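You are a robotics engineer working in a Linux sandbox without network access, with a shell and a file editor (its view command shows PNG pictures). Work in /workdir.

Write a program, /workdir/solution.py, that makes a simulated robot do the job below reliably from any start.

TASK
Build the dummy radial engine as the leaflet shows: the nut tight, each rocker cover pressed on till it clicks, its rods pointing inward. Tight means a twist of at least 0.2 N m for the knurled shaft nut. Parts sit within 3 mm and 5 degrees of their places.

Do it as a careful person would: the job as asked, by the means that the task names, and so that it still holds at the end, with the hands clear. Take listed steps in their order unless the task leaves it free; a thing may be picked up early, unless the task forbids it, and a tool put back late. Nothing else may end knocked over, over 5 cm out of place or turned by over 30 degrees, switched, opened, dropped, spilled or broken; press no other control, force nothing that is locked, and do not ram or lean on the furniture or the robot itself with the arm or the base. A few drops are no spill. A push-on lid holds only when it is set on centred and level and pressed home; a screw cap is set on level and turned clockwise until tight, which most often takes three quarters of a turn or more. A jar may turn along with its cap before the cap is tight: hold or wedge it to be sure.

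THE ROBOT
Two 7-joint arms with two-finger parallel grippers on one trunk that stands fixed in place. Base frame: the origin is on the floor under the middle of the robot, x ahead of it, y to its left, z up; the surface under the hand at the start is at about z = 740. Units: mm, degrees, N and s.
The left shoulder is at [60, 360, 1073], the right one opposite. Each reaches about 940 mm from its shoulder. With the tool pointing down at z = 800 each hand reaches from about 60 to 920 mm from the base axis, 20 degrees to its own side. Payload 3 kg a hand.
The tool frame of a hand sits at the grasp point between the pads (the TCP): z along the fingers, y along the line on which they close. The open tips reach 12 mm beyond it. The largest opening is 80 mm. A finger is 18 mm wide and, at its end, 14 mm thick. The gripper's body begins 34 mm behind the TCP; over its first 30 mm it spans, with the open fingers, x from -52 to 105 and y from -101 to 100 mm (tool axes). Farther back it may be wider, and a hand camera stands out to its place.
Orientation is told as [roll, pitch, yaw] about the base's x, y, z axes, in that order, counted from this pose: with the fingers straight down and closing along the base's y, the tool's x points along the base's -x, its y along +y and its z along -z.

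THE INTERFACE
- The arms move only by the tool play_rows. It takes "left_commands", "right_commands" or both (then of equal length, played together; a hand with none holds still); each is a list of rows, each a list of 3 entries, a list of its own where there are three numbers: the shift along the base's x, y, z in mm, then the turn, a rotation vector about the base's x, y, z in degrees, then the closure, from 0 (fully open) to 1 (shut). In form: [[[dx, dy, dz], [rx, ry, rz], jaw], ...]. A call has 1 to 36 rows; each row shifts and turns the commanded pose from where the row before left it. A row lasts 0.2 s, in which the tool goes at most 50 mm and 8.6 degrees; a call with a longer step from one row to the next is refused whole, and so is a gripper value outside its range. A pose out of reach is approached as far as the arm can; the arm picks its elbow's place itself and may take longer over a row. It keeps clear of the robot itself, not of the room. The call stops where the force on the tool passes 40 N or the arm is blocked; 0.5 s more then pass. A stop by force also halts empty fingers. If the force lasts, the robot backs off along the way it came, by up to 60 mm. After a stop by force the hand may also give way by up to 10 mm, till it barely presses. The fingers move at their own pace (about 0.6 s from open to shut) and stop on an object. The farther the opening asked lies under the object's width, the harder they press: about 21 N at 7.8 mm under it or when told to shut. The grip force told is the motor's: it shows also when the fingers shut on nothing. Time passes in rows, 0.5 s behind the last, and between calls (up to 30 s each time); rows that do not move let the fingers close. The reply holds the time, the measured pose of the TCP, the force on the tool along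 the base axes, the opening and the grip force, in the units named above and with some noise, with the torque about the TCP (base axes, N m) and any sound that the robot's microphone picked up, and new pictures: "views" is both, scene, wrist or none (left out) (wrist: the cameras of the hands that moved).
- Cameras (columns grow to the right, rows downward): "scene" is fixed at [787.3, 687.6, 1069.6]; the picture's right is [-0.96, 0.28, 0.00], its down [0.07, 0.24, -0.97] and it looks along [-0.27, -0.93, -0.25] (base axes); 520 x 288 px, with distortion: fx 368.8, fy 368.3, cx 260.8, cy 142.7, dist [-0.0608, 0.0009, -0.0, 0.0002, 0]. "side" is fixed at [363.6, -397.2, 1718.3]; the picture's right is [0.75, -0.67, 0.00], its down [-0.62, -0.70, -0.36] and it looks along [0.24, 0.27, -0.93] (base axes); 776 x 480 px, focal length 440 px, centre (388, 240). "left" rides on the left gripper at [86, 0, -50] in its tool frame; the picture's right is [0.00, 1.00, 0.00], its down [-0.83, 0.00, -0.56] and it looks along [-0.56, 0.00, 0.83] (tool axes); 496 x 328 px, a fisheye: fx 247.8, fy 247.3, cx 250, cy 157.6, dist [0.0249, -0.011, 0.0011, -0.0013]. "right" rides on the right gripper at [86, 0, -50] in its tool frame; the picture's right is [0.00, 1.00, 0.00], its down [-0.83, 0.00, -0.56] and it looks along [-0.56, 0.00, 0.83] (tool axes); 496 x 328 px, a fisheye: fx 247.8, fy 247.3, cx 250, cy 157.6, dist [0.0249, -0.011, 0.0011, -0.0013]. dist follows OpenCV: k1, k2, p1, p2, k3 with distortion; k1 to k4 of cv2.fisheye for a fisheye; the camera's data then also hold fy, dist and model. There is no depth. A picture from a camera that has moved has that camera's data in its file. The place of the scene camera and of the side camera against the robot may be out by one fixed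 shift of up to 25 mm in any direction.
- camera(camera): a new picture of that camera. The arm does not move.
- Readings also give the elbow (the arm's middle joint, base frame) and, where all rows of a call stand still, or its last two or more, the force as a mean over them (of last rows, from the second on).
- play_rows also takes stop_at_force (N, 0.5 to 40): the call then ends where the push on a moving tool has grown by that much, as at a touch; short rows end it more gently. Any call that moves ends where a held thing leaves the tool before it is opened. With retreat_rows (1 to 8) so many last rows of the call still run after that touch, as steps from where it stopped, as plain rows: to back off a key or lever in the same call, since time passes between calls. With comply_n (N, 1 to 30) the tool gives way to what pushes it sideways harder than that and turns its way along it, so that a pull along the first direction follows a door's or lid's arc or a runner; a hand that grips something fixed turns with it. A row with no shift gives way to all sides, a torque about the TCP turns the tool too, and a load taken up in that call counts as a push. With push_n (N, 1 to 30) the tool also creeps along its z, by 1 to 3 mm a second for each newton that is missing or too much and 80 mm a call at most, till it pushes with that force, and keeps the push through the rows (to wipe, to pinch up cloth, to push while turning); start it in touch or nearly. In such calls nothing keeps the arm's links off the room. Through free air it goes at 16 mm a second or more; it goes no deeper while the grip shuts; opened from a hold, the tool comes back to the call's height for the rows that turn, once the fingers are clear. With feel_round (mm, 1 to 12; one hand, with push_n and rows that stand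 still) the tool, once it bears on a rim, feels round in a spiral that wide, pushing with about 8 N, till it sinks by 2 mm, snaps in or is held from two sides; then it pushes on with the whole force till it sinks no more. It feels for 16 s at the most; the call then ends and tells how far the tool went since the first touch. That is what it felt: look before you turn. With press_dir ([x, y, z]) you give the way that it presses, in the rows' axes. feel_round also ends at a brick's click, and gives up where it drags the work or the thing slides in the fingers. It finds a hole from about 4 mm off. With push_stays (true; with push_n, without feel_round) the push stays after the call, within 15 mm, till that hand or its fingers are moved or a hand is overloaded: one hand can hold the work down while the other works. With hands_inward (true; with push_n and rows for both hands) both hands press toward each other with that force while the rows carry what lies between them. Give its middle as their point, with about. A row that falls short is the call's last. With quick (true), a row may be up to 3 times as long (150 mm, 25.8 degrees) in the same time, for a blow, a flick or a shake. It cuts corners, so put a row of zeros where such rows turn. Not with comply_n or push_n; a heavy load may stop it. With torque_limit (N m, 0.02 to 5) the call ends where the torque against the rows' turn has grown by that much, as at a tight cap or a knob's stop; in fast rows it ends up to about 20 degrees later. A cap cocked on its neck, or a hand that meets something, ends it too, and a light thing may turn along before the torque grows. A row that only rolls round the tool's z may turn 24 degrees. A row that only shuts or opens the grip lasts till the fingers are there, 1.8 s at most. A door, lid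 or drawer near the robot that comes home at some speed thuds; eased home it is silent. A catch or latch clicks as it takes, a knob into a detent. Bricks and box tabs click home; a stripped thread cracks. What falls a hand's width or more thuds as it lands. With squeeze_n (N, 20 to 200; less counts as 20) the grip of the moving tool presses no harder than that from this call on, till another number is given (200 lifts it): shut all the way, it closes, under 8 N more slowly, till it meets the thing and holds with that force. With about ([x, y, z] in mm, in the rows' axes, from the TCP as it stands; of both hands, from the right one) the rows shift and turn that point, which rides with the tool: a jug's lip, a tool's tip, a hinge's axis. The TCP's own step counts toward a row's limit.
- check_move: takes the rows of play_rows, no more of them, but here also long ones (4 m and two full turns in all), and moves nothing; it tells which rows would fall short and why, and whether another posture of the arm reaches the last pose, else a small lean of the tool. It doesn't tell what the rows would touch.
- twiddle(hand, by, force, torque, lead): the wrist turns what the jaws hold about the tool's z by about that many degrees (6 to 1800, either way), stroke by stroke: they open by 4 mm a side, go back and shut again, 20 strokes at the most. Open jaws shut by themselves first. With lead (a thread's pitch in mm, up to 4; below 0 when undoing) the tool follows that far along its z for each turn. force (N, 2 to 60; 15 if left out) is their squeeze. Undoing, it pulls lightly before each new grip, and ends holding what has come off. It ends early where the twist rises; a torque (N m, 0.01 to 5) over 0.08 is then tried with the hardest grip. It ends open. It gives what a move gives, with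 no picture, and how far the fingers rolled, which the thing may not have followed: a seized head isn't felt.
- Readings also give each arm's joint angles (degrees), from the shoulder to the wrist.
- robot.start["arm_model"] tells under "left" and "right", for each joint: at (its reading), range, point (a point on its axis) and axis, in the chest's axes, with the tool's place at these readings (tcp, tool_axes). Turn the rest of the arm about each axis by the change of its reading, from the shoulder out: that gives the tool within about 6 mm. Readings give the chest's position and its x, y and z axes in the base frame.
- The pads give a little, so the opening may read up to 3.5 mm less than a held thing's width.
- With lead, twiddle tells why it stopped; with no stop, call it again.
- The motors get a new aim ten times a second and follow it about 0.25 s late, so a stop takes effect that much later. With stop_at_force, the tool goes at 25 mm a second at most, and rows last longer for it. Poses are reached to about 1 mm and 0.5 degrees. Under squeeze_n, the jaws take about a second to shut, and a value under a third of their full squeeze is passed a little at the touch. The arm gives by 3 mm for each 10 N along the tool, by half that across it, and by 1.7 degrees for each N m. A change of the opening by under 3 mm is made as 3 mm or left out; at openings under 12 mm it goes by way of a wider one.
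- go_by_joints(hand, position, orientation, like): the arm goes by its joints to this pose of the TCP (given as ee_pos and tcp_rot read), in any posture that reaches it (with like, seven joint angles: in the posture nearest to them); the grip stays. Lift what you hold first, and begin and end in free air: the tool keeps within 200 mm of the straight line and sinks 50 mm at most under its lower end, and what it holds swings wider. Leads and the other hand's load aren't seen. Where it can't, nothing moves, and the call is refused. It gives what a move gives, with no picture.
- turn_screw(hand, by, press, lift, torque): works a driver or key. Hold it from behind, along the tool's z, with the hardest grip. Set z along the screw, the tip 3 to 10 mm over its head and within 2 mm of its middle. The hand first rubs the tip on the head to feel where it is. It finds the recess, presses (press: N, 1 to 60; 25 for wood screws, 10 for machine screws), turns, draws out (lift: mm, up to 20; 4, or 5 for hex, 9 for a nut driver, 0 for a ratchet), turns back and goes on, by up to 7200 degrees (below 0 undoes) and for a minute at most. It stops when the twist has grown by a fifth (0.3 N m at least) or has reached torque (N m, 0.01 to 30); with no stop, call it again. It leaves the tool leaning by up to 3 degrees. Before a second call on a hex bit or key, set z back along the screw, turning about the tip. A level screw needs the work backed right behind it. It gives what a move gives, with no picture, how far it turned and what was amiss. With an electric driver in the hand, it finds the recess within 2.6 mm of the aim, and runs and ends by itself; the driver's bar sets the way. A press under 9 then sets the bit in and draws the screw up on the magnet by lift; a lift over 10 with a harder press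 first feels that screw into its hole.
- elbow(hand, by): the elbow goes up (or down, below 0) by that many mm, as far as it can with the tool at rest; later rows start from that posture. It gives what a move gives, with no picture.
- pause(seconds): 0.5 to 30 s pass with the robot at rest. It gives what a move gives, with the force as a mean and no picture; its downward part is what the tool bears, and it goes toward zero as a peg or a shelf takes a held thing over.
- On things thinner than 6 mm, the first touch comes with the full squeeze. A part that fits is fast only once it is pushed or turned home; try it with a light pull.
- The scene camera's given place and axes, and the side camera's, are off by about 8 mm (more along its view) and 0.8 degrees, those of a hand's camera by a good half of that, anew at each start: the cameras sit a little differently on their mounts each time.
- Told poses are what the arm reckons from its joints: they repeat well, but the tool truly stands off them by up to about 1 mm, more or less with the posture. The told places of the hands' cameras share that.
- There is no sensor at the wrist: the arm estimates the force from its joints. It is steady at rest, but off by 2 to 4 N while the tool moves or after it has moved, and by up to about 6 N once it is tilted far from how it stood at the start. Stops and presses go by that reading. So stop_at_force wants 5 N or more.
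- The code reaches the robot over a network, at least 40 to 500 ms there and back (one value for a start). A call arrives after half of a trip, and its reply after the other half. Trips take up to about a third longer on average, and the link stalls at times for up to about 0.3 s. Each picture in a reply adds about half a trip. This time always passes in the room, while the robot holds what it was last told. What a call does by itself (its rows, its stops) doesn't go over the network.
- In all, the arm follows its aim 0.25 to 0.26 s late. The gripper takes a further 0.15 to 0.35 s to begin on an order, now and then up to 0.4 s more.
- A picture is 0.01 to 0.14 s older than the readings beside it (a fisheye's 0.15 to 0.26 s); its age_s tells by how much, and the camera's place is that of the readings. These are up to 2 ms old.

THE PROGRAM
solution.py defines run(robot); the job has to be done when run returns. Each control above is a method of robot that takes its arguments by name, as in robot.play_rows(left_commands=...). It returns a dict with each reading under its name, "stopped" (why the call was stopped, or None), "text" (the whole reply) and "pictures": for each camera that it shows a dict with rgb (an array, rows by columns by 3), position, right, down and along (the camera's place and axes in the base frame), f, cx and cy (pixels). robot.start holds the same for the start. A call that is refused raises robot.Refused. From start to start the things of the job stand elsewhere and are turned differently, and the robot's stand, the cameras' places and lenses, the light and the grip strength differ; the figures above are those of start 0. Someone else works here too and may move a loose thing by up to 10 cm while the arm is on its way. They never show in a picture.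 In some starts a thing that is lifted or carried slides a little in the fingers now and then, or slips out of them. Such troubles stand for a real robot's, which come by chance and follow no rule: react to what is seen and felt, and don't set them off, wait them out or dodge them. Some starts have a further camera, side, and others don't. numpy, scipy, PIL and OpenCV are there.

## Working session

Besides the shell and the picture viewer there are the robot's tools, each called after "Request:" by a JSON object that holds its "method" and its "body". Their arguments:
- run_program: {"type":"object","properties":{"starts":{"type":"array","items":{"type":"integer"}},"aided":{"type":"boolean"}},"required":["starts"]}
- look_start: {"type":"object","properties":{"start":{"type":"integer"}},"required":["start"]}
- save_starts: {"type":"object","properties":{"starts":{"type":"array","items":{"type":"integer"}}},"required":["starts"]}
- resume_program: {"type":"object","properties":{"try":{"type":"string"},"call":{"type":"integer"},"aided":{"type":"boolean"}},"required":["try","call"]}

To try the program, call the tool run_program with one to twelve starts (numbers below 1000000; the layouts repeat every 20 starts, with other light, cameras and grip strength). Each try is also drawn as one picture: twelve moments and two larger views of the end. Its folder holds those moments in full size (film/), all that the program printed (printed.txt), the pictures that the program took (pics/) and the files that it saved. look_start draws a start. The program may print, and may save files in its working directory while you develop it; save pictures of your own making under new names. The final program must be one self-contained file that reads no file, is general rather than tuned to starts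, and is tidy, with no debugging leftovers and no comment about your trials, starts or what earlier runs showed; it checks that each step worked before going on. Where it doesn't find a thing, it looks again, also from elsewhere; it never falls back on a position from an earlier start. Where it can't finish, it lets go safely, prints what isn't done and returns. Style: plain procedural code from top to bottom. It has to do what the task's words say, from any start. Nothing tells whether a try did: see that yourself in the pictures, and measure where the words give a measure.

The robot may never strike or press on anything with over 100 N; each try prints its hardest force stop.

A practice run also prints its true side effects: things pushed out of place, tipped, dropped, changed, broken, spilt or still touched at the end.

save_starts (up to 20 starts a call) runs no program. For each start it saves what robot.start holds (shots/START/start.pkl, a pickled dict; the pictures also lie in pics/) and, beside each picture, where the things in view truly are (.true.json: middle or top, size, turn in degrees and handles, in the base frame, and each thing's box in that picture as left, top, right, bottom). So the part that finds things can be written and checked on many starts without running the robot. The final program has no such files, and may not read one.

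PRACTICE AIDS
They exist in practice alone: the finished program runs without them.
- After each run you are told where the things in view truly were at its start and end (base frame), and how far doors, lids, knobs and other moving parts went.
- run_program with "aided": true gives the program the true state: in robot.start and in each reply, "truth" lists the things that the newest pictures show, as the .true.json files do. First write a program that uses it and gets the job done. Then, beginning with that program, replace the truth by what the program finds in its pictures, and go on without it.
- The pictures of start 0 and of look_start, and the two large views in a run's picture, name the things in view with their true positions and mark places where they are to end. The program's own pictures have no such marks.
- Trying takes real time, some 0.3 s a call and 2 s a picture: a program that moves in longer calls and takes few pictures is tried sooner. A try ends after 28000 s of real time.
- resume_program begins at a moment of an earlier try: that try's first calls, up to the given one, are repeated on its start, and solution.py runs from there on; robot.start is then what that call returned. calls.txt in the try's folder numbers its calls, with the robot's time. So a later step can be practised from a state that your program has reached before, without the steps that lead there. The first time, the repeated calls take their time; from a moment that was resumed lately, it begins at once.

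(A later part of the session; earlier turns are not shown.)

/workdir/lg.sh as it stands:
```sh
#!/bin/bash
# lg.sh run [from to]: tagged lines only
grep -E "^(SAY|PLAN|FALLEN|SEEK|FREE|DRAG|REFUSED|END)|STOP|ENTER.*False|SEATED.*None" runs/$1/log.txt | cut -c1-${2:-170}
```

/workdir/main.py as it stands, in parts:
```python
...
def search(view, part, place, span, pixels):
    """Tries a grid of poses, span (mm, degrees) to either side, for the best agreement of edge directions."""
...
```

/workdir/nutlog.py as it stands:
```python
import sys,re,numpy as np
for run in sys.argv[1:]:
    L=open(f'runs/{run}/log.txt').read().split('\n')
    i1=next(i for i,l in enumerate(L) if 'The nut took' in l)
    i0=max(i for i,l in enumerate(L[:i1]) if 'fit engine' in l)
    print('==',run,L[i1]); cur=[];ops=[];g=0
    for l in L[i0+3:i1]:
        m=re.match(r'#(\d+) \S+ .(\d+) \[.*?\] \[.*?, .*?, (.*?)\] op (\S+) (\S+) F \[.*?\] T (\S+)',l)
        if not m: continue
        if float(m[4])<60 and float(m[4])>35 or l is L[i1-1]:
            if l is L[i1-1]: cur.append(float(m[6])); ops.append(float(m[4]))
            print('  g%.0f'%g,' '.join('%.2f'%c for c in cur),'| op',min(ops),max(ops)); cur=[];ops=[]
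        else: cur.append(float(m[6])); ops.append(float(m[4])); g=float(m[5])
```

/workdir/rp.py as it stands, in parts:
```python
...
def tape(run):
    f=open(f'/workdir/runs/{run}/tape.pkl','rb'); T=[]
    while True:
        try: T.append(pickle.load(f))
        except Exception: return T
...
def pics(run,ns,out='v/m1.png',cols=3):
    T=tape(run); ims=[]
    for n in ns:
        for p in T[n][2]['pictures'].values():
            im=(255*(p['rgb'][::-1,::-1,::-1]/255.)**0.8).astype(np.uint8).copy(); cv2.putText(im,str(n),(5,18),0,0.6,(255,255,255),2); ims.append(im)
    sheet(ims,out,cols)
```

```bash
cd /workdir; grep -v "^#" runs/027_start135/log.txt | head -40 | cut -c1-200; awk '/^#2[4-9] |^#30 /' runs/027_start135/log.txt | cut -c1-170
```

```text
MOUNTED 0
ROOM [ 280. -456.  640.  304.] -540.0 672.26 440.0 614
ENGINE [441.71 -76.12] 54 0.8448477533513533
   fit engine q 0.85 [ 4.18  1.6  14.25 -0.09 -0.3   0.32] at [442.88 -71.8  754.25] 54.2
   fit engine q 0.37 [ 2.95  1.95 10.41 -0.05 -0.17  0.45] at [441.87 -72.59 750.41] 54.3
SAY Looking again: the plate is not where it was
ENGINE [441.79 -76.47] 3 0.8626271600028711
   fit engine q 0.75 [ 1.34  4.48 14.17  0.23 -0.01  0.25] at [442.93 -71.93 754.17] 2.8
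   fit engine q 0.40 [ 0.28  3.83 10.28  0.28 -0.34  0.37] at [441.89 -72.64 750.28] 2.9
SAY Looking again: the plate is not where it was
ENGINE [441.54 -76.55] -49 0.8314526725939914
   fit engine q 0.86 [-2.53  4.28 14.18  0.34 -0.04  0.06] at [443.09 -71.83 754.18] -48.6
   fit engine q 0.38 [-2.72  2.92  9.85  0.67  0.02  0.02] at [441.94 -72.58 749.85] -48.7
SAY Looking again: the plate is not where it was
ENGINE [441.51 -76.37] -100 0.8676168352927608
   fit engine q 0.86 [-4.66  0.52 14.51  0.21  0.25 -0.03] at [442.84 -71.88 754.51] -100.1
   fit engine q 0.39 [-4.03 -0.46 10.16  0.25  0.22  0.04] at [441.77 -72.32 750.16] -100.0
SAY Looking again: the plate is not where it was
ENGINE [441.65 -76.26] 54 0.8525600781025341
   fit engine q 0.82 [ 4.28  1.49 14.29  0.07 -0.24  0.28] at [442.97 -71.92 754.29] 54.2
   fit engine q 0.37 [ 2.7   1.93 10.73 -0.12  0.47  0.49] at [441.68 -72.94 750.73] 54.4
SAY Looking again: the plate is not where it was
ENGINE [441.71 -76.26] -100 0.8525240338740349
   fit engine q 0.86 [-4.33  0.58 14.2   0.24  0.24  0.08] at [443.04 -72.1  754.2 ] -100.1
   fit engine q 0.38 [-3.77 -0.44 10.    0.22  0.35  0.2 ] at [441.94 -72.47 750.  ] -100.0
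SAY Looking again: the plate is not where it was
ENGINE [441.29 -76.32] -49 0.8286686207531946
   fit engine q 0.86 [-2.2   4.23 14.38  0.34 -0.06  0.04] at [443.02 -71.88 754.38] -48.7
   fit engine q 0.37 [-2.42  2.72 10.68 -0.42 -0.39  0.37] at [441.73 -72.7  750.68] -48.3
SAY Looking again: the plate is not where it was
SAY Stopping: too much went wrong
SAY Not done: 7 x cylinder not mounted; 1 x crankcase front not mounted; 1 x ignition ring not mounted; 1 x gear housing not mounted; 1 x shaft nut not mounted; 7 x rocker cover not mounted; the nut i
END cpu 10
#24 44.6 r4 [403.4, -165.9, 923.8] [0.2, 20.1, 0.0] op 79.9 0.3 F [2.2, -1.4, -0.3] T 0.02 PIC 
#25 48.1 rJ [299.4, -350.3, 1140.2] [0.0, 0.0, 0.0] op 79.9 0.2 F [1.0, 0.2, 1.3] T -0.08   [2, -61, 0, 156, 0, 85, 2]
#26 51.2 lJ [431.5, -6.4, 915.2] [0.2, 0.1, 0.1] op 79.9 0.0 F [0.7, 0.9, 0.0] T 0.03   [44, 9, 1, 132, 0, 39, 45]
#27 52.7 l4 [431.4, -5.5, 905.2] [0.1, 0.1, 0.1] op 79.9 0.1 F [0.1, 0.5, 0.8] T 0.18 PIC 
#28 53.9 l2 [431.4, -6.0, 915.0] [0.1, 0.1, 0.1] op 79.9 0.1 F [0.8, 1.0, -0.3] T 0.06  
#29 55.5 lJ [461.5, -146.4, 914.9] [0.2, 0.1, 0.1] op 79.9 0.0 F [-0.1, 1.1, 0.9] T 0.16   [51, 27, 0, 105, 0, 48, 52]
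#30 57.1 l5 [461.5, -145.6, 865.4] [0.1, 0.1, 0.1] op 79.9 0.0 F [-0.3, 1.5, 0.9] T 0.1 PIC 
```

```bash
cd /workdir && ./lg.sh 027_start139 190 | head -70
```

```text
PLAN cylinder right hold 0 cost 0 w 28/42 tilt 0 from [397.1   27.16 740.  ] 4 seat 3
SAY Looking again: the fingers did not close well on a cylinder
FALLEN cylinder q 0.69 spot [429.9  -24.7  756.83] at [430.32 -24.32 749.52] [0. 0. 4.] tilt 0
SEEK cylinder [429.52 -23.63 754.  ] True
PLAN cylinder right hold 0 cost 0 w 28/42 tilt 0 from [450.25 -22.94 740.  ] 4 seat 1
PLAN cylinder right hold 0 cost 0 w 28/42 tilt 0 from [537.7  134.01 740.  ] 7 seat 2
#139 292.6 r3 [517.0, 130.4, 814.6] [-0.1, 0.2, -173.1] op 12.4 0.0 F [-0.3, 1.1, 0.3] T -0.03  STOP stopped in row 3 (right hand): the held thing left the tool; the commanded pose is now th
SAY Looking again: the cylinder slipped out of the fingers
   SEATED cylinder None
   SEATED cylinder None
   SEATED cylinder None
FALLEN cylinder q 0.34 spot [489.69  74.55 759.18] at [498.02  73.28 770.68] [131.  51. 117.] tilt 114
FALLEN cylinder q 0.54 spot [498.02  73.28 770.68] at [512.36  81.18 758.37] [135.  -6. -20.] tilt 135
SEEK cylinder [484.84  71.76 756.61] True
FALLEN cylinder q 0.69 spot [625.68 -77.93 770.68] at [624.38 -79.51 769.43] [-1.  1.  6.] tilt 1
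SEEK cylinder [631.12 -77.15 772.31] True
FALLEN cylinder q 0.20 spot [837.11 549.86 779.05] at [836.4  557.47 791.68] [-96.  25. -11.] tilt 96
FALLEN cylinder q 0.24 spot [836.4  557.47 791.68] at [842.6  556.6  795.07] [100. -18. 170.] tilt 99
SEEK cylinder [812.96 510.54 790.13] False
FALLEN cylinder q 0.20 spot [790.16 126.45 767.24] at [788.2  113.76 780.29] [-85.  35.  91.] tilt 86
FALLEN cylinder q 0.21 spot [788.2  113.76 780.29] at [782.84 124.12 773.66] [93. 18. 16.] tilt 93
SEEK cylinder [801.33 142.46 805.86] False
PLAN cylinder right hold [  0. -20.  60.] cost 53 w 68/80 tilt 135 from [532.68  80.73 767.16] -20 RELAY
FREE [507.   132.   788.23] [ -0.  76. -45.] tilt 41 fall 25
FALLEN cylinder q 0.77 spot [521.63 135.76 756.54] at [521.9  135.19 748.98] [   1.   -0. -142.] tilt 1
SEEK cylinder [503.36 129.97 752.  ] True
PLAN cylinder left hold 0 cost 0 w 28/42 tilt 0 from [506.09 122.92 740.  ] -142 seat 1
PLAN cylinder left hold 0 cost 0 w 28/42 tilt 0 from [530.11 248.06 740.  ] 28 seat -1
PLAN cylinder left hold 0 cost 0 w 28/42 tilt 0 from [416.32 133.6  740.  ] -4 seat 2
PLAN cylinder left hold 0 cost 0 w 28/42 tilt 0 from [425.68 200.55 740.  ] 8 seat -2
PLAN cylinder left hold 1 cost 3 w 28/42 tilt 0 from [502.12 306.94 740.  ] 3 seat 3
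#322 819.2 l12 [480.7, 307.3, 764.5] [0.1, -0.2, -178.5] op 41.7 0.0 F [-0.8, 1.1, 0.9] T 0.03  STOP stopped in row 12 (left hand): the force on the tool changed by as much as was asked; the
SAY Looking again: the hand met something on its way to a cylinder
FALLEN cylinder q 0.72 spot [480.73 306.52 756.52] at [482.06 307.44 749.22] [0. 0. 1.] tilt 0
SEEK cylinder [480.67 307.19 754.  ] True
FALLEN cylinder q 0.74 spot [469.63  67.72 756.26] at [470.57  66.74 749.02] [ -0.  -0. -22.] tilt 0
SEEK cylinder [469.27  66.5  754.  ] True
PLAN cylinder left hold 0 cost 0 w 28/42 tilt 0 from [489.2   59.35 740.  ] -22 seat 3
#402 1022.0 l12 [495.3, -64.4, 775.7] [-0.1, 0.3, -19.8] op 27.7 24.3 F [-1.4, 0.4, 1.2] T -0.16  STOP stopped in row 12 (left hand): the force on the tool changed by as much as was asked; t
PLAN cylinder left hold 1 cost 3 w 28/42 tilt 0 from [502.03 307.9  740.  ] 1 seat -3
#410 1039.3 l12 [481.7, 307.6, 764.5] [-0.1, 0.0, -178.8] op 41.7 0.1 F [-2.4, -0.1, 1.6] T -0.09  STOP stopped in row 12 (left hand): the force on the tool changed by as much as was asked; 
SAY Looking again: the hand met something on its way to a cylinder
FALLEN cylinder q 0.70 spot [480.58 306.75 756.56] at [481.92 307.57 748.99] [0. 0. 1.] tilt 0
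SEEK cylinder [480.32 307.29 754.  ] True
PLAN cylinder left hold 1 cost 3 w 28/42 tilt 0 from [501.89 307.99 740.  ] 1 seat -3
#466 1180.2 l12 [480.8, 308.0, 764.4] [0.0, 0.0, -178.8] op 41.7 0.0 F [-2.4, -1.0, 1.8] T -0.15  STOP stopped in row 12 (left hand): the force on the tool changed by as much as was asked; t
SAY Looking again: the hand met something on its way to a cylinder
FALLEN cylinder q 0.71 spot [480.45 306.55 756.32] at [481.95 307.44 748.98] [-0.  0.  1.] tilt 0
SEEK cylinder [480.31 307.18 754.  ] True
PLAN cylinder left hold 1 cost 3 w 28/42 tilt 0 from [501.94 307.82 740.  ] 1 seat -3
#522 1315.8 l12 [481.2, 307.4, 764.2] [-0.1, 0.1, -178.6] op 41.7 0.2 F [-0.6, 1.1, 2.3] T 0.18  STOP stopped in row 12 (left hand): the force on the tool changed by as much as was asked; th
SAY Looking again: the hand met something on its way to a cylinder
FALLEN cylinder q 0.71 spot [480.54 306.64 756.43] at [481.94 307.63 749.16] [0. 0. 1.] tilt 0
SEEK cylinder [480.98 305.94 754.  ] True
PLAN cylinder left hold 1 cost 3 w 28/42 tilt 0 from [501.89 308.03 740.  ] 1 seat -3
#578 1456.0 l12 [481.0, 307.8, 764.3] [-0.1, -0.1, -178.8] op 41.7 0.2 F [-2.6, 1.0, 3.7] T 0.15  STOP stopped in row 12 (left hand): the force on the tool changed by as much as was asked; t
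SAY Looking again: the hand met something on its way to a cylinder
FALLEN cylinder q 0.72 spot [480.28 306.52 756.36] at [481.91 307.58 748.96] [1. 0. 1.] tilt 1
SEEK cylinder [480.58 306.89 754.  ] True
PLAN cylinder left hold 1 cost 3 w 28/42 tilt 0 from [501.86 308.12 740.  ] 1 seat -3
#634 1593.0 l12 [481.0, 307.9, 764.4] [-0.2, -0.1, -178.7] op 41.8 0.2 F [-3.2, 0.5, 2.6] T -0.04  STOP stopped in row 12 (left hand): the force on the tool changed by as much as was asked; 
SAY Looking again: the hand met something on its way to a cylinder
FALLEN cylinder q 0.72 spot [480.31 306.51 756.23] at [481.88 307.52 748.89] [1. 0. 1.] tilt 1
SEEK cylinder [480.57 307.34 754.  ] True
PLAN cylinder left hold 1 cost 3 w 28/42 tilt 0 from [501.81 308.09 740.  ] 1 seat -3
#690 1733.6 l12 [481.0, 307.9, 764.5] [0.0, 0.1, -179.1] op 41.7 0.1 F [-0.4, -2.7, 3.1] T 0.11  STOP stopped in row 12 (left hand): the force on the tool changed by as much as was asked; th
SAY Looking again: the hand met something on its way to a cylinder
FALLEN cylinder q 0.71 spot [480.36 306.64 756.34] at [481.81 307.61 748.98] [-0.  0.  1.] tilt 0
SEEK cylinder [480.55 307.4  754.  ] True
PLAN cylinder left hold 1 cost 3 w 28/42 tilt 0 from [501.79 307.96 740.  ] 1 seat -3
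```

```bash
cd /workdir && export OMP_NUM_THREADS=1 OPENBLAS_NUM_THREADS=1 && grep -B8 -A3 "^#322 " runs/027_start139/log.txt | cut -c1-250; grep ROOM runs/027_start139/log.txt; python3 -c "
from rp import *
T=tape('027_start139')
ns=[i for i in range(315,380) if T[i][2].get('pictures')]
print(ns)
pics('027_start139',[ns[0]]+ns[-8:])"
```

```text
   SEATED cylinder [-0.55 -0.14 -0.05  0.09  0.03  0.12]
MOUNTED 5
PLAN cylinder left hold 1 cost 3 w 28/42 tilt 0 from [502.12 306.94 740.  ] 3 seat 3
#318 805.7 l4 [550.3, -152.3, 915.4] [0.1, -0.1, 83.5] op 41.7 0.1 F [-1.8, -0.2, 0.9] T -0.33  
#319 813.1 lJ [481.1, 306.0, 914.8] [0.2, -0.2, -176.8] op 41.7 0.0 F [0.8, 0.0, -1.8] T -0.12   [9, -5, -2, 151, 0, 34, -170]
#320 815.0 l6 [481.6, 305.7, 834.3] [0.2, -0.2, -176.8] op 41.7 0.0 F [-0.2, 0.2, 1.4] T 0.06 PIC 
   fit cylinder q 0.72 [ 0.06  0.93  0.    0.    0.   -1.76] at [502.13 307.87 740.  ] 1.3
#321 816.1 l1 [481.4, 307.1, 804.4] [0.2, -0.2, -178.6] op 41.7 0.0 F [-1.1, 0.2, -1.4] T -0.09  
#322 819.2 l12 [480.7, 307.3, 764.5] [0.1, -0.2, -178.5] op 41.7 0.0 F [-0.8, 1.1, 0.9] T 0.03  STOP stopped in row 12 (left hand): the force on the tool changed by as much as was asked; the commanded pose now lies on the row's line, as far along as 
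SAY Looking again: the hand met something on its way to a cylinder
#323 821.1 l6 [480.9, 307.6, 915.4] [0.2, -0.1, -178.5] op 41.7 0.2 F [-1.8, 0.4, -0.5] T -0.2  
#324 826.1 lJ [456.0, 287.1, 983.1] [0.0, 20.1, 0.0] op 41.7 0.0 F [-0.5, 1.2, -1.4] T -0.01   [6, -7, 3, 137, 4, 69, 7]
ROOM [ 332. -460.  686.  294.] -548.0 712.3000000000001 440.0 668
[317, 320, 325, 327, 329, 331, 334, 336, 338, 340, 342, 344, 347, 349, 352, 355, 358, 361, 364, 367, 370, 373, 376, 379]
```

```bash
cd /workdir && export OMP_NUM_THREADS=1 OPENBLAS_NUM_THREADS=1 && python3 -c "
from rp import *
pics('027_start139',[320,325,327,370,373,376])"
```

```text
(no output)
```

View /workdir/v/m1.png

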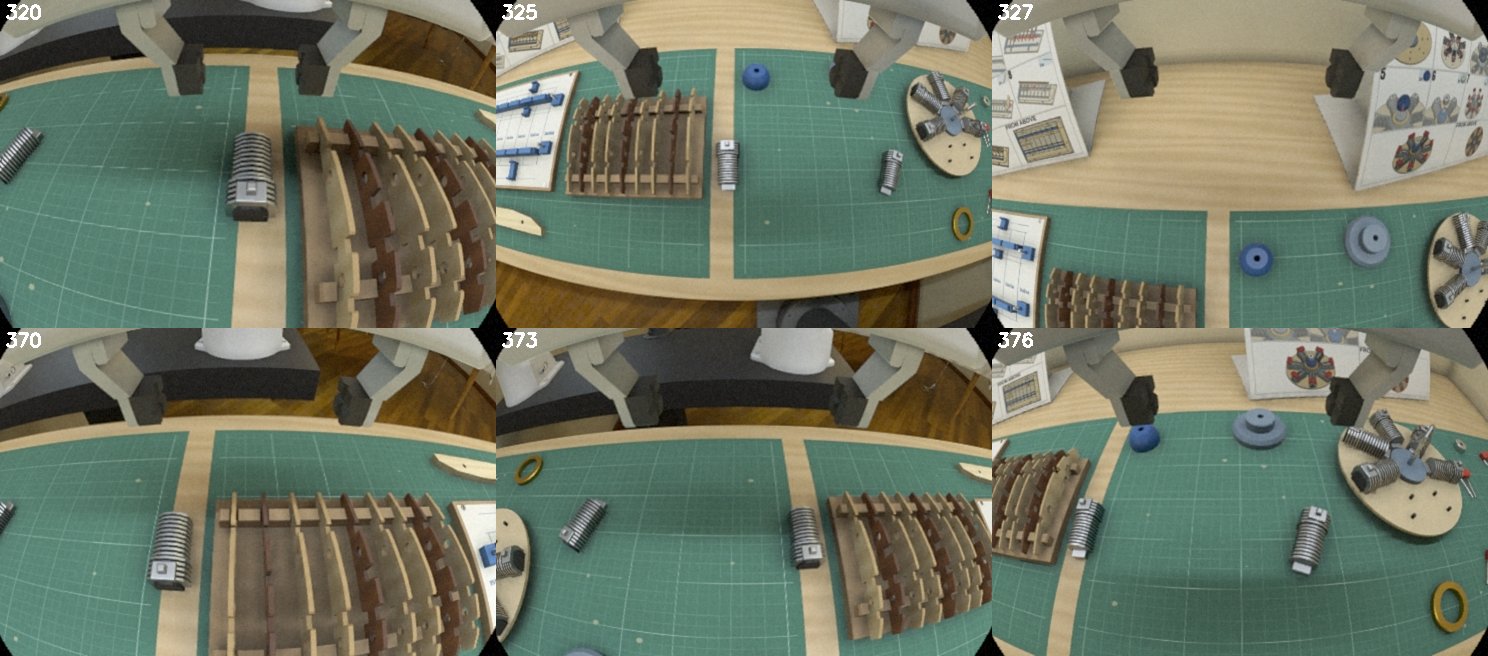

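```bash
cd /workdir && sed -n '215,330p;436,560p' src/a.py
```

```text
    holds=keyed_holds(0, 2, 30) + [hold(0, 5.5, 16, yaw, cost=6) for yaw in (90, 270)], keyed=True, sure=0.6)
KIT = (CYLINDER, CRANKCASE, RING, HOUSING, NUT, COVER)


def hand_boxes(opening):
    """The gripper as boxes (x0, x1, y0, y1, z0, z1) in the hand's frame."""
    half = opening / 2
    return np.array([(-9, 9, half, half + 14, -12, 10), (-9, 9, -half - 14, -half, -12, 10),
                     (-10, 10, half, half + 30, 10, PALM), (-10, 10, -half - 30, -half, 10, PALM),
                     (-32, 32, -104, 104, PALM, 100), (25, 52, -20, 20, PALM, 100), (-105, -32, -15, 15, PALM, 70),
                     (-50, 50, -50, 50, 100, 260)])


# Pictures and model fitting

def project(view, points):
    c = (np.asarray(points, float) - view.camera[:3, 3]) @ view.camera[:3, :3]
    r = np.maximum(np.hypot(c[..., 0], c[..., 1]), 1e-9)
    angle = np.arctan2(r, c[..., 2])
    scale = angle * np.polyval(view.lens, np.minimum(angle * angle, 3.0)) / r
    return view.centre + view.focal * c[..., :2] * scale[..., None]


def on_level(view, uv, z):
    """Where the rays of these pixels meet the height z."""
    xy = (np.asarray(uv, float) - view.centre) / view.focal
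    angle = bent = np.maximum(np.linalg.norm(xy, axis=-1, keepdims=True), 1e-9)
    for _ in range(5):
        angle = bent / np.polyval(view.lens, angle * angle)
    ray = np.concatenate([xy * np.sin(angle) / bent, np.cos(angle)], -1) @ view.camera[:3, :3].T
    return view.camera[:3, 3] + ray * (z - view.camera[2, 3]) / np.minimum(ray[..., 2:], -1e-3)


def sample(image, uv):
    flat = np.asarray(uv, np.float32).reshape(-1, 2)
    padded = np.zeros((len(flat) // 1024 * 1024 + 1024, 2), np.float32)
    padded[:len(flat)] = flat
    out = cv2.remap(image, padded.reshape(-1, 1024, 2), None, cv2.INTER_LINEAR)
    return out.reshape(len(padded), -1)[:len(flat)].reshape(uv.shape[:-1] + image.shape[2:])


def vivid(colours):
    return 2 * colours - colours.mean(-1, keepdims=True)


def disc(size):
    return cv2.getStructuringElement(cv2.MORPH_ELLIPSE, (size, size))


def blank_out(view, points, mask):
    """Clears the hull of these points in a mask of the view; what is cleared in view.free is left out of all fits."""
    hull = cv2.convexHull(np.round(project(view, points)).astype(np.int32))
    cv2.fillConvexPoly(mask, hull, 0)
    cv2.polylines(mask, [hull], True, 0, 3)


def make_view(picture, hand, tool, opening, mount):
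    told = np.eye(4)
    told[:3] = np.array([picture["right"], picture["down"], picture["along"], picture["position"]]).T
    soft = cv2.GaussianBlur(picture["rgb"].astype(np.float32), (0, 0), 0.7) + 25
    tone = vivid(np.log(soft))
    gx, gy = cv2.Sobel(tone, cv2.CV_32F, 1, 0, scale=1 / 8), cv2.Sobel(tone, cv2.CV_32F, 0, 1, scale=1 / 8)
    xx, xy, yy = (gx * gx).sum(2), (gx * gy).sum(2), (gy * gy).sum(2)
    view = Record(
        hand=hand, tool=tool, told=told, camera=told @ mount, lens=[*picture["dist"][::-1], 1.0],
        centre=np.array([picture["cx"], picture["cy"]]), focal=np.array([picture["f"], picture["fy"]]), soft=soft,
        grain=np.dstack([xx - yy, 2 * xy]) / (xx + yy + 0.08 ** 2)[..., None], free=np.zeros(xx.shape, np.float32))
    cv2.circle(view.free, np.round(view.centre).astype(int), int(1.1 * picture["f"]), 1, -1)
    cv2.rectangle(view.free, (0, 0), (xx.shape[1] - 1, xx.shape[0] - 1), 0, 5)
    half = opening / 2
    for side in (-1, 1):
        tip = box(-9, 9, half + 1, half + 14, -12, 6)
        link = np.vstack([box(-9, 9, half + 4, half + 16, 4, 6), box(-9, 9, half + 10, half + 32, 28, PALM)])
        for piece in (tip, link, box(-26, 0, 0, 50, PALM, 60), box(-26, 0, 50, 104, PALM, 60)):
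            blank_out(view, apply(tool, piece * [1, side, 1]), view.free)
    return view


def outline(part, eye):
    """Which edge samples of the part show from the eye (given in the part's frame)."""
    ray = eye - part.point
    ray /= np.linalg.norm(ray, axis=1, keepdims=True)
    left, right = (part.left * ray).sum(1) > 0, (part.right * ray).sum(1) > 0
    sharp = (part.left * part.right).sum(1) < 0.8
    keep = np.flatnonzero((left != right) | (left & right & sharp))
    for index, faces in enumerate(part.solids):
        gap = (part.point[keep] + 0.3 * ray[keep]) @ faces[:, :3].T + faces[:, 3]
        rate = ray[keep] @ faces[:, :3].T
        reach = -gap / np.where(np.abs(rate) < 1e-9, 1e-9, rate)
        enter = np.where(rate <= -1e-9, reach, 0).max(1, initial=0)
        leave = np.where(rate > -1e-9, reach, np.inf).min(1, initial=np.inf)
        keep = keep[(enter >= leave) | (part.owner[keep] == index)]
    return keep


def seen_edges(view, part, place):
    """The part's edge samples in the view: points, pixel normals and weights, and the share that isn't covered."""
    keep = outline(part, apply(inv(place), view.camera[:3, 3]))
    points = part.point[keep]
    uv = project(view, apply(place, points))
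    along = (project(view, apply(place, points + 0.05 * part.tangent[keep])) - uv) / 0.05
    size = np.maximum(np.linalg.norm(along, axis=1), 1e-6)
    weight, free = part.weight[keep] * size, sample(view.free, uv) > 0.9
    normal = along[:, ::-1] * [-1, 1] / size[:, None]
    return points[free], normal[free], weight[free], weight[free].sum() / max(weight.sum(), 1e-9)


def pixel_rates(view, place, points):
    uv = project(view, apply(place, points))
    return uv, np.stack([(project(view, apply(place @ nudge(0.01 * e), points)) - uv) / 0.01 for e in np.eye(6)], -1)


def doubled(normal):
    """Directions with their angle doubled, so that opposite ones are alike."""
    return np.c_[normal[:, 0] ** 2 - normal[:, 1] ** 2, 2 * normal[:, 0] * normal[:, 1]]



def patches(mask, close=1, clean=1):
    """The connected patches of a mask as arrays of (row, column), the largest first."""
    mask = cv2.morphologyEx(mask.astype(np.uint8), cv2.MORPH_CLOSE, disc(close))
    count, labels = cv2.connectedComponents(cv2.morphologyEx(mask, cv2.MORPH_OPEN, disc(clean)))
    cells = np.argwhere(labels)
    owner = labels[labels > 0]
    return sorted((cells[owner == i] for i in range(1, count)), key=len, reverse=True)


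def is_green(top):
    return (top[..., 0] < -0.22) & (top[..., 1] > 0.05)


def find_mat(top):
    """The corners (x, y) of the cutting mat before the robot, front right and back left."""
    mats = [GRID[tuple(patch.T)][:, :2] for patch in patches(is_green(top), 3, 5) if len(patch) * CELL ** 2 > 4e4]
    if not mats:
        raise RuntimeError("the cutting mat is not in sight")
    return np.percentile(min(mats, key=lambda mat: abs(mat[:, 1].mean())), [0.2, 99.8], axis=0)


def within(corners):
    return ((GRID[..., :2] > corners[0]) & (GRID[..., :2] < corners[1])).all(-1)


def find_wall(top, mat):
    """The y of the wall, from the dark seam at the table's right end."""
    strip = np.ma.masked_invalid(top[(GRID[:, 0, 0] > mat[0, 0]) & (GRID[:, 0, 0] < mat[1, 0]), :, 2])
    depth = np.ma.median(np.minimum(strip[:, :-16], strip[:, 16:]) - strip[:, 8:-8], axis=0).filled(0)
    y = GRID[0, 8:-8, 1]
    return y[np.argmax(depth * (y < mat[0, 1] - 25) * (y > mat[0, 1] - 250))] + 4


def find_leaflet(top, mat):
    """Points on the leaflet, which leans back behind the mat."""
    pale = (top[..., 0] + top[..., 1] < 0.42) & (top[..., 0] > -0.1) & within([mat[1] - (60, 800), mat[1] + (150, -60)])
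    pale = cv2.morphologyEx(pale.astype(np.uint8), cv2.MORPH_OPEN, disc(7)) > 0
    foot, y = GRID[1:][pale[1:] & ~pale[:-1]][:, :2].T
    if len(y) < 50:
        return np.zeros((0, 3))
    lines = [(slope, offset) for slope in np.arange(-0.5, 0.5, 0.01) for offset in (foot - slope * y)[::10]]
    slope, offset = max(lines, key=lambda line: (np.abs(foot - line[0] * y - line[1]) < 4).sum())
    along = np.sort(y[np.abs(foot - slope * y - offset) < 10])
    along = max(np.split(along, np.flatnonzero(np.diff(along) > 30) + 1), key=len)
    across, up = np.meshgrid(np.arange(along[0] - 10, along[-1] + 15, 8), np.arange(0, 270, 8))
    back = up * np.tan(np.radians(30))
    return np.stack([offset + slope * across + back, across - slope * back, TABLE + up], -1).reshape(-1, 3)


def find_clutter(top, mat):
    """Points over whatever stands on the neighbour's mat."""
    beside = within([(mat[0, 0] + 15, mat[1, 1] + 45), mat[1] + (-15, 200)])
    things = patches(beside & ~is_green(top) & np.isfinite(top[..., 0]), 1, 21)
    return np.vstack([np.zeros((0, 3))] + [GRID[tuple(patch[(patch % 3 == 0).all(1)].T)] + (0, 0, 48) for patch in things])


def colours(view):
    """Masks of the pixels that have the parts' colours, and of those in a small dark hole."""
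    warm, yellow, light = cv2.split(tints(view))
    hole = cv2.erode(light, cv2.circle(np.zeros((13, 13), np.uint8), (6, 6), 6, 1)) - light > 0.2
    return {"red": (warm > 0.6) & (yellow < 0.6), "yellow": (yellow > 0.72) & (warm < 0.55), "blue": yellow < -0.1,
            "grey": (warm > -0.2) & (warm + yellow < 0.33), "hole": hole,
            "blue hole": hole & (cv2.erode(yellow, disc(13)) < 0), "grey hole": hole & (cv2.erode(yellow, disc(13)) < 0.12)}


def hints(view, engine):
    """(part, pose) pairs where a patch of the picture has that part's colour or bore and about its size.

    On the engine's plate only the nut counts, which mirrors the plate and so can't be found there by its colour.
    """
    masks = colours(view)
    cues = ((COVER, "red", 3, 3, 250, 1300), (RING, "yellow", 3, 1, 500, 2800), (HOUSING, "blue", 3, 5, 600, 3000),
            (HOUSING, "blue hole", 1, 1, 3, 100), (CYLINDER, "grey", 3, 9, 700, 4000),
            (CRANKCASE, "grey hole", 1, 1, 3, 100), (NUT, "hole", 1, 1, 3, 100))
    for part, cue, close, clean, least, most in cues:
        for patch in patches(masks[cue] & (view.free > 0), close, clean):
            for floor, nearest, farthest in [(TABLE, 105, np.inf)] + [(TABLE + DECK, 55, 102)] * (part is NUT):
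                spot, right, down = on_level(view, patch.mean(0)[::-1] + [(0, 0), (1, 0), (0, 1)], floor + part.middle[2])
                if (least < len(patch) * np.linalg.norm(np.cross(right - spot, down - spot)) < most
                        and nearest < np.hypot(*(spot - engine[:3, 3])[:2]) < farthest):
                    yield part, pose(*spot - part.middle)


def find_parts(views, wanted, engine):
    """Those of the wanted parts that these views show standing upright."""
    leads = [(view, part, place) for view in views for part, place in hints(view, engine) if part in wanted]
    found, tried = [], []
    for view, part, place in sorted(leads, key=lambda lead: apart(lead[0].camera, lead[2])):
        if apart(view.camera, place) > 440 or sum(other is part and apart(at, place) < 15 for other, at in tried) >= 3:
            continue
        tried.append((part, place))
        place, quality = fit_lying(view, part, place, (9, 9, 0, 0, 0, 180))
        if quality > part.sure and seen_edges(view, part, place)[3] > 0.7:
            found.append(Record(part=part, place=place, quality=quality))
    kept = []
    for item in sorted(found, key=lambda item: (item.part is NUT, -item.quality)):
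        if (all(np.hypot(*(centre_of(item) - centre_of(other))[:2]) > 24 for other in kept)
                and sum(other.part is item.part for other in kept) < wanted.count(item.part)):
            kept.append(item)
    return kept


def find_engine(views, mat, engine):
    """The pose of the engine, which is the widest thing on the mat, and the fit's quality."""
    top = overhead(views)
    covered = within(mat) & np.isfinite(top[..., 0]) & ~is_green(top)
    width = cv2.distanceTransform(covered.astype(np.uint8), cv2.DIST_L2, 5)
    seed = pose(*GRID[np.unravel_index(width.argmax(), width.shape)])
    views = sorted(views, key=lambda view: -seen_edges(view, RIM, seed)[3] / apart(view.camera, seed))[:2]
    rims = [fit(view, RIM, seed, (30, 30, 8, 0, 0, 0))[0] for view in views]
    place, quality = max((fit(view, engine, rim, (3, 3, 0, 0, 0, 180), (2, 2, 2, 0, 0, 2)) for view, rim in zip(views, rims)),
                         key=lambda t: t[1])
    return at_height(place, TABLE), quality


def centre_of(item):
    return apply(item.place, item.part.middle)
```

```bash
cd /workdir && grep -B9 -A3 "^#182 " runs/027_start137/log.txt | cut -c1-330; echo; grep -B9 -A3 "^#417 " runs/027_start138/log.txt | cut -c1-330;  grep -B5 -A2 "passed its limit" runs/027_start138/log.txt | cut -c1-250; python3 nutlog.py 027_start131 027_start134 | cut -c1-200; ./lg.sh 027_start131 | tail -12; grep "fit engine" runs/027_start131/log.txt | tail -18
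```

```text
#178 377.1 r2 [541.3, -83.2, 803.0] [-0.1, 0.3, -94.2] op 73.0 0.1 F [-2.0, -0.4, 0.2] T 0.1  
#179 378.8 r5 [541.5, -83.3, 848.3] [-0.1, 0.3, -94.2] op 73.0 0.1 F [-0.3, -0.2, -1.3] T -0.09 PIC 
   fit ignition ring q 0.74 [-0.53 -0.3  -0.34 -0.19 -0.14 -0.  ] at [541.66 -83.8  781.66] -94.1
   fit ignition ring q 0.73 [-0.39 -0.3  -8.43 -0.2  -0.44 -0.  ] at [541.65 -83.94 781.57] -94.1
   SEATED ignition ring [-0.53 -0.3  -0.34 -0.19 -0.14 -0.  ]
MOUNTED 9
PLAN gear housing left hold 0 cost 0 w 44/58 tilt 0 from [679.56 273.08 740.  ] 0 seat 0
#180 380.8 r3 [541.5, -83.8, 915.1] [-0.1, 0.3, -94.2] op 73.0 0.0 F [-0.5, -0.2, -0.8] T 0.02  
#181 384.2 rJ [390.5, -267.8, 1109.8] [11.0, 11.1, -20.9] op 73.0 0.0 F [-0.7, 0.4, -1.3] T 0.12  STOP stopped (right hand): the arm was blocked; the commanded pose is now the measured one [21, -37, -12, 147, 9, 73, 31]
#182 385.1 r1 [390.4, -267.5, 1109.8] [11.0, 11.1, -20.9] op 73.0 0.1 F [0.1, 0.5, -1.1] T 0.14  
SAY Looking again: the right arm was stopped on its way
#183 386.7 rJ [299.9, -350.3, 1139.9] [0.0, -0.1, 0.1] op 73.0 0.1 F [0.5, 1.4, -0.5] T 0.07   [2, -61, 0, 156, 0, 85, 2]
#184 389.2 lJ [479.4, 267.3, 923.2] [0.1, 19.9, 0.0] op 79.9 0.1 F [-0.4, -1.2, 0.9] T 0.08   [6, 4, 5, 136, 4, 61, 9]

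   fit rocker cover q 0.92 [-0.1   1.12 -4.8  -0.09  0.51  0.32] at [ 505.9  -148.77  783.5 ] -50.1
   SEATED rocker cover [ 0.2   1.13 -0.51 -0.01  0.08  0.28]
MOUNTED 15
PLAN rocker cover right hold 5 cost 5 w 30/44 tilt 0 from [ 386.41 -241.56  740.  ] -42 seat 3
#413 912.8 r4 [504.8, -149.7, 915.3] [-0.2, 0.2, 129.6] op 44.2 0.1 F [1.0, 0.2, 1.6] T -0.06  
#414 917.1 rJ [419.8, -243.5, 915.4] [-0.2, 32.0, -41.7] op 44.2 0.0 F [1.3, -0.8, -1.1] T 0.27   [15, -2, -7, 145, 27, 61, 31]
#415 919.2 r6 [388.3, -243.5, 829.8] [-0.1, 32.0, -41.6] op 44.2 0.1 F [1.8, 1.2, 0.4] T 0.38 PIC 
   fit rocker cover q 0.94 [-0.08  0.23  0.    0.    0.   -0.15] at [ 386.5  -241.34  740.  ] -41.7
#416 920.5 r1 [388.9, -243.4, 799.2] [-0.1, 32.1, -41.6] op 44.2 0.0 F [1.5, -0.3, 0.9] T 0.24  
#417 924.0 r12 [388.9, -242.8, 755.2] [-0.1, 32.0, -41.6] op 43.9 0.0 F [0.0, -1.8, 2.2] T 0.23  STOP stopped in row 12 (right hand): the force on the tool passed its limit at 40 N (the readings are from after the stop); the commanded pose is now the measured one
SAY Looking again: the hand met something on its way to a rocker cover
#418 926.1 r6 [419.5, -243.6, 915.0] [-0.2, 32.0, -41.6] op 44.2 0.1 F [1.9, 0.3, 2.6] T 0.32  
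#419 928.9 rJ [299.5, -349.8, 1139.6] [0.0, 0.1, 0.0] op 44.2 0.0 F [-0.2, 1.1, 0.6] T -0.01   [3, -61, 0, 156, 0, 85, 3]
#413 912.8 r4 [504.8, -149.7, 915.3] [-0.2, 0.2, 129.6] op 44.2 0.1 F [1.0, 0.2, 1.6] T -0.06  
#414 917.1 rJ [419.8, -243.5, 915.4] [-0.2, 32.0, -41.7] op 44.2 0.0 F [1.3, -0.8, -1.1] T 0.27   [15, -2, -7, 145, 27, 61, 31]
#415 919.2 r6 [388.3, -243.5, 829.8] [-0.1, 32.0, -41.6] op 44.2 0.1 F [1.8, 1.2, 0.4] T 0.38 PIC 
   fit rocker cover q 0.94 [-0.08  0.23  0.    0.    0.   -0.15] at [ 386.5  -241.34  740.  ] -41.7
#416 920.5 r1 [388.9, -243.4, 799.2] [-0.1, 32.1, -41.6] op 44.2 0.0 F [1.5, -0.3, 0.9] T 0.24  
#417 924.0 r12 [388.9, -242.8, 755.2] [-0.1, 32.0, -41.6] op 43.9 0.0 F [0.0, -1.8, 2.2] T 0.23  STOP stopped in row 12 (right hand): the force on the tool passed its limit at 40 N (the readings are from after the stop); the commanded pose is now the
SAY Looking again: the hand met something on its way to a rocker cover
#418 926.1 r6 [419.5, -243.6, 915.0] [-0.2, 32.0, -41.6] op 44.2 0.1 F [1.9, 0.3, 2.6] T 0.32  
== 027_start131 SAY The nut took a twist of 0.43 N m.
  g0 0.32 0.33 0.35 0.34 0.26 0.31 0.24 0.25 0.26 0.20 0.22 | op 79.4 79.4
  g39 0.15 0.14 0.12 0.11 0.14 0.10 | op 26.2 26.2
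  g39 0.17 0.09 0.09 0.10 0.02 0.10 | op 25.9 25.9
  g39 0.14 0.16 0.03 -0.04 0.06 0.20 | op 25.9 25.9
  g38 0.17 0.17 0.05 0.17 0.07 0.09 | op 26.2 26.2
  g39 0.03 0.01 0.02 -0.06 0.10 0.09 | op 25.6 25.6
  g39 0.08 0.11 0.16 -0.03 0.03 0.05 | op 25.9 25.9
  g39 0.17 -0.01 0.08 0.16 0.12 0.06 | op 26.2 26.2
  g39 0.04 0.02 -0.07 0.06 0.09 0.11 | op 25.6 25.6
  g39 0.04 0.08 0.17 0.05 0.06 0.08 | op 25.9 25.9
  g39 0.28 0.47 0.21 0.06 0.26 0.29 | op 25.6 25.9
  g39 0.34 0.33 0.52 0.33 0.03 0.48 | op 25.3 25.9
  g39 0.22 0.31 0.15 0.28 0.29 0.53 0.63 0.59 | op 25.3 25.9
  g37 0.09 0.24 0.13 0.18 0.36 0.57 0.50 0.61 | op 25.3 25.9
== 027_start134 SAY The nut took a twist of 0.22 N m.
  g0 -0.08 -0.06 -0.03 -0.11 -0.03 0.01 -0.04 -0.08 -0.07 -0.10 -0.13 | op 79.7 79.7
  g21 -0.06 0.02 0.00 -0.08 0.07 -0.07 | op 26.5 26.5
  g21 -0.11 -0.08 -0.04 0.00 0.00 0.04 | op 25.8 25.8
  g22 0.00 -0.08 0.17 -0.04 0.00 0.04 | op 26.5 26.5
  g21 0.00 0.00 -0.02 0.03 -0.02 -0.03 | op 26.2 26.2
  g21 -0.09 -0.12 0.00 0.00 -0.09 -0.11 | op 25.8 25.8
  g21 0.00 -0.09 0.02 0.05 -0.08 -0.03 | op 26.5 26.5
  g21 -0.08 -0.01 -0.01 0.07 -0.03 -0.10 | op 26.2 26.2
  g21 -0.02 -0.08 0.02 0.04 -0.09 0.03 | op 25.8 25.8
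  g21 0.02 -0.06 -0.14 0.00 0.02 -0.06 | op 26.3 26.3
  g21 0.13 0.10 -0.11 0.07 0.13 -0.02 | op 25.8 26.5
  g21 -0.14 0.23 0.32 0.22 0.26 0.15 0.06 0.08 0.11 0.02 -0.02 0.01 0.01 0.00 -0.15 -0.04 0.02 0.19 0.25 0.19 0.06 | op 25.8 26.5
  g21 0.01 0.09 0.10 0.20 0.21 0.16 0.12 0.12 -0.01 0.09 -0.04 0.04 -0.05 0.01 -0.05 -0.19 0.05 0.04 0.17 0.18 0.18 | op 25.8 26.3
PLAN rocker cover right hold 0 cost 0 w 30/44 tilt 0 from [ 456.68 -345.65  740.  ] -3 seat -1
#366 800.9 r11 [520.9, -180.5, 802.1] [-0.1, -0.1, 147.5] op 29.1 39.4 F [0.8, 0.6, 1.2] T 0.14  STOP stopped in row 11 (right hand): the force on the tool changed by as 
PLAN rocker cover right hold 3 cost 4 w 30/44 tilt 0 from [ 466.77 -460.94  740.  ] 19 seat 2
PLAN rocker cover right hold 6 cost 6 w 16/30 tilt 0 from [ 456.69 -284.01  740.  ] 2 seat -2
PLAN rocker cover right hold [  0. -10.  80.] cost 9 w 16/30 tilt 0 from [ 342.23 -288.19  740.  ] -9 RELAY
FREE [476.    85.   759.48] [  0. -10.   0.] tilt 0 fall 0
PLAN rocker cover right hold 0 cost 0 w 30/44 tilt 0 from [471.04  84.96 740.  ] -89 seat 3
PLAN rocker cover right hold [ 0. 20. 50.] cost 13 w 16/30 tilt 0 from [ 357.75 -505.21  740.  ] -38 RELAY
FREE [476.    85.   756.95] [ 0. 20.  0.] tilt 0 fall 0
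PLAN rocker cover right hold 0 cost 0 w 30/44 tilt 0 from [459.95  84.66 740.  ] -88 seat -3
SAY The engine is built.
END cpu 60
   fit engine q 0.79 [-0.05  0.27  0.35  0.05 -0.11  0.07] at [ 441.5  -135.73  740.35] -3.3
   fit engine q 0.74 [ 0.   -0.39  0.21 -0.01 -0.22 -0.14] at [ 441.48 -136.12  740.21] -3.5
   fit engine q 0.74 [0.31 0.26 0.09 0.17 0.03 0.18] at [ 441.81 -135.88  740.09] -3.3
   fit engine q 0.72 [-0.07  0.1  -0.22  0.2   0.17  0.03] at [ 441.75 -135.77  739.78] -3.3
   fit engine q 0.71 [-0.17  1.65 -0.21  0.22  0.1   0.01] at [ 441.67 -134.11  739.79] -3.3
   fit engine q 0.72 [ 0.14  0.15 -0.46  0.25  0.03 -0.02] at [ 441.82 -133.97  739.54] -3.3
   fit engine q 0.72 [-0.48  0.02 -0.26  0.22 -0.1   0.  ] at [ 441.34 -133.93  739.74] -3.3
   fit engine q 0.71 [ 0.12 -0.53 -0.01 -0.08 -0.16  0.07] at [ 441.43 -134.46  739.99] -3.2
   fit engine q 0.72 [ 5.23  1.75  0.    0.    0.   21.65] at [ 446.75 -133.01  740.  ] 18.4
   fit engine q 0.72 [ 0.05  0.07 -0.05  0.1  -0.06  0.03] at [ 446.78 -132.93  739.95] 18.5
   fit engine q 0.73 [ 0.08 -0.1  -0.33  0.16 -0.27  0.02] at [ 446.89 -133.    739.67] 18.5
   fit engine q 0.56 [ 0.41 -0.2  -0.26 -0.12 -0.14 -0.09] at [ 447.34 -133.06  739.74] 18.4
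   fit engine q 0.64 [-0.23 -0.71 -0.35 -0.08 -0.2   0.24] at [ 447.35 -133.8   739.65] 18.6
   fit engine q 0.62 [ 0.01  0.13 -0.29 -0.03 -0.06 -0.  ] at [ 447.32 -133.68  739.71] 18.6
   fit engine q 0.74 [ 0.44 -0.07  0.09  0.08 -0.31  0.02] at [ 447.76 -133.6   740.09] 18.6
   fit engine q 0.67 [ 0.04  0.14  0.11 -0.05 -0.21 -0.05] at [ 447.75 -133.46  740.11] 18.6
   fit engine q 0.69 [-0.11 -0.02  0.01 -0.04 -0.22 -0.01] at [ 447.65 -133.51  740.01] 18.6
   fit engine q 0.68 [-0.48  0.05  0.41  0.01 -0.26  0.06] at [ 447.19 -133.62  740.41] 18.6
```

```bash
cd /workdir && grep -h "^MOUNT " runs/02*/log.txt | awk '{$1="";print}' | python3 -c "
import sys,re,numpy as np
np.set_printoptions(suppress=True,precision=2,linewidth=150)
L=[l for l in sys.stdin]
a=np.unique(np.array([[float(x) for x in re.search(r'\[(.*?)\]',l).group(1).split()]+[float(l.split()[-1])] for l in L]),axis=0)
print(len(a),a.std(0),a.min(0),a.max(0))
print(a[np.argsort(-np.abs(a[:,2]))[:8]])"; cat tplan.py; cat off.py
```

```text
68 [2.18 2.76 5.68 0.27 0.31 0.26 0.03] [-5.42 -5.41 -9.82 -0.84 -0.88 -0.64  0.32] [4.62 6.08 9.92 0.74 0.96 0.5  0.45]
[[ 0.74 -2.57  9.92 -0.4   0.36 -0.3   0.38]
 [-0.26 -2.04 -9.82  0.04  0.23 -0.15  0.37]
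 [-1.38  6.08  9.51 -0.84  0.15  0.05  0.36]
 [ 1.96 -2.32 -9.43 -0.03  0.04 -0.35  0.33]
 [-1.44 -2.32 -9.27 -0.2  -0.32 -0.38  0.35]
 [ 0.32 -0.79 -9.04 -0.06 -0.21 -0.21  0.39]
 [ 4.08  0.74 -8.99  0.43 -0.07  0.48  0.35]
 [ 1.01  1.34 -8.67  0.07  0.76  0.17  0.39]]
from off import *
from multiprocessing import Pool
class R: pass
def newjob(d):
    r=R(); r.start=d['start']
    return Record(arms=[make_arm(r,h) for h in HANDS],mat=d['mat'],wall=d['wall'],leaflet=d['L'],clutter=d['C'],leaflet_foot=d['L'][:,0].min(),plate=d['E'],engine=PLATE,mounted=[],
                  loose=[Record(part=KIT[k],place=p) for k,p in d['K']],failed_grasps=[],begun=False,surveys=0)
def one(s):
    job=newjob(D[s]); t=time.time()
    out=f'{s} n{len(job.loose)} '; worst=99; carry=[]
    def leg(arm,goal):
        for a in job.arms:
            if a is not arm and not a.parked: leg2(a,pose(*PARKING[a.side])); a.parked=True
        leg2(arm,goal); arm.parked=False
    def leg2(arm,goal):
        nonlocal worst
        q=posture(job,arm,goal); st=swing_ends(job,arm,goal,q)[1]; h=st[2,3] if st[2,3]>goal[2,3]+1 else 0
        if abs(st[1,3]-staging(job,goal)[1,3])>1: carry.append(9000+st[1,3]-job.wall)
        if arm.load: carry.append(h-TABLE)
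        elif h>CRUISE: carry.append(-(h-TABLE))
        a=solve(arm,goal,q); arm.aim=goal
        if a is None: print("NOSOLVE",s,arm.hand,goal[:3,3],Rotation.from_matrix(goal[:3,:3]).as_euler("xyz",True),q); a=q
        arm.angles=a
    main.look_past_load=lambda job,arm,goal:goal
    out+=str([len(list(views_around(job,a,job.plate[:3,3]))) for a in job.arms])+str(len(survey_views(job)))
    for part in KIT:
        out+=' '+part.name[:3]+':'
        for n in range(20):
            if not open_seats(job,part): break
            try: p=plan_step(job,part)
            except Mishap: out+='STUCK'; break
            leg(p.arm,p.start@p.way.grasp); job.loose.remove(p.item)
            p.arm.load=Record(part=p.item.part,way=p.way,held=inv(p.way.grasp)); p.arm.opening=p.way.width
            if p.seat is not None:
                leg(p.arm,job.plate@p.seat@p.way.grasp); p.arm.load=None
                p.arm.aim=raised(p.arm.aim,45)
                set_mounted(job,job.mounted+[(part,pose(z=80) if part is NUT else p.seat)])
                out+=p.arm.hand[0]+str(part.holds.index(p.way))
            else:
                tool=free_place(job,p.arm); p.item.place=at_height(tool@p.arm.load.held,TABLE); leg(p.arm,tool); p.arm.load=None; job.loose.append(p.item)
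                out+=f'[{p.arm.hand[0]} c{p.way.cost:.0f} t{tilt_of(p.way.grasp):.0f} {p.start[1,3]-job.wall:.0f}]'
    return out+f' t{time.time()-t:.0f} carry{np.array(carry,int).tolist()}'
D=pickle.load(open('jobs.pkl','rb'))
if __name__=='__main__':
    with Pool(2) as p:
        for o in p.imap(one,range(20)): print(o,flush=True)
import sys,pickle,glob,time,numpy as np,cv2,importlib.util,os
src=''.join(open(f).read()+'\n\n' for f in sorted(glob.glob('/workdir/src/*.py')))
open('/workdir/main.py','w').write(src.rstrip()+'\n')
import main
from main import *
np.set_printoptions(linewidth=200,suppress=True,precision=2)
def toview(p,mount=np.eye(4)):
    r=p['rpy']; return make_view(p,p['cam'],pose(*p['ee'],r[2],r[1],r[0]),p['opening'],mount)
def survey_set(s):
    P=pickle.load(open(glob.glob(f'/workdir/runs/00[67]_start{s}/pics.pkl')[0],'rb'))
    tr=[p for p in P if p['truth']][-1]['truth']
    return [toview(p) for p in P if p['tag']=='first'],[toview(p) for p in P if p['tag']=='survey'],[p for p in P if p['truth']][0]['truth']
def rgb(view): return np.clip(view.soft-25,0,255)[:,:,::-1].astype(np.uint8)
def draw(view,part,place,size=300,half=None,text=''):
    pts,n,w,_=seen_edges(view,part,place); uv=project(view,apply(place,pts))
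    if len(uv)<2: return np.zeros((size,size,3),np.uint8)
    c=(uv.max(0)+uv.min(0))/2; h=half or (uv.max(0)-uv.min(0)).max()/2+8; s=size/2/h
    M=np.array([[-s,0,size/2+s*c[0]],[0,-s,size/2+s*c[1]]])
    im=cv2.warpAffine((255*(rgb(view)/255.)**0.7).astype(np.uint8),M,(size,size),flags=cv2.INTER_CUBIC)
    off,st=edge_offsets(view,uv,n,1.5)
    for q,o,t in zip(uv@M[:,:2].T+M[:,2],off,st):
        cv2.circle(im,(int(q[0]*8),int(q[1]*8)),6,(0,255,255) if t>0 and abs(o)<.9 else (255,0,255),-1,cv2.LINE_AA,3)
    if text: cv2.putText(im,text,(2,13),0,0.42,(0,0,0),3); cv2.putText(im,text,(2,13),0,0.42,(255,255,255),1)
    return im
def sheet(ims,out,cols=5):
    ims=list(ims)
    while len(ims)%cols: ims.append(np.zeros_like(ims[0]))
    cv2.imwrite(out,np.vstack([np.hstack(ims[i:i+cols]) for i in range(0,len(ims),cols)]))
def topimg(top):
    g=top[...,2]; return np.nan_to_num(np.clip(np.exp(np.dstack([g-top[...,1],g,g+top[...,0]])),0,255)).astype(np.uint8)
def cell(p): return int((p[1]+750)/CELL),int((p[0]-150)/CELL)
```

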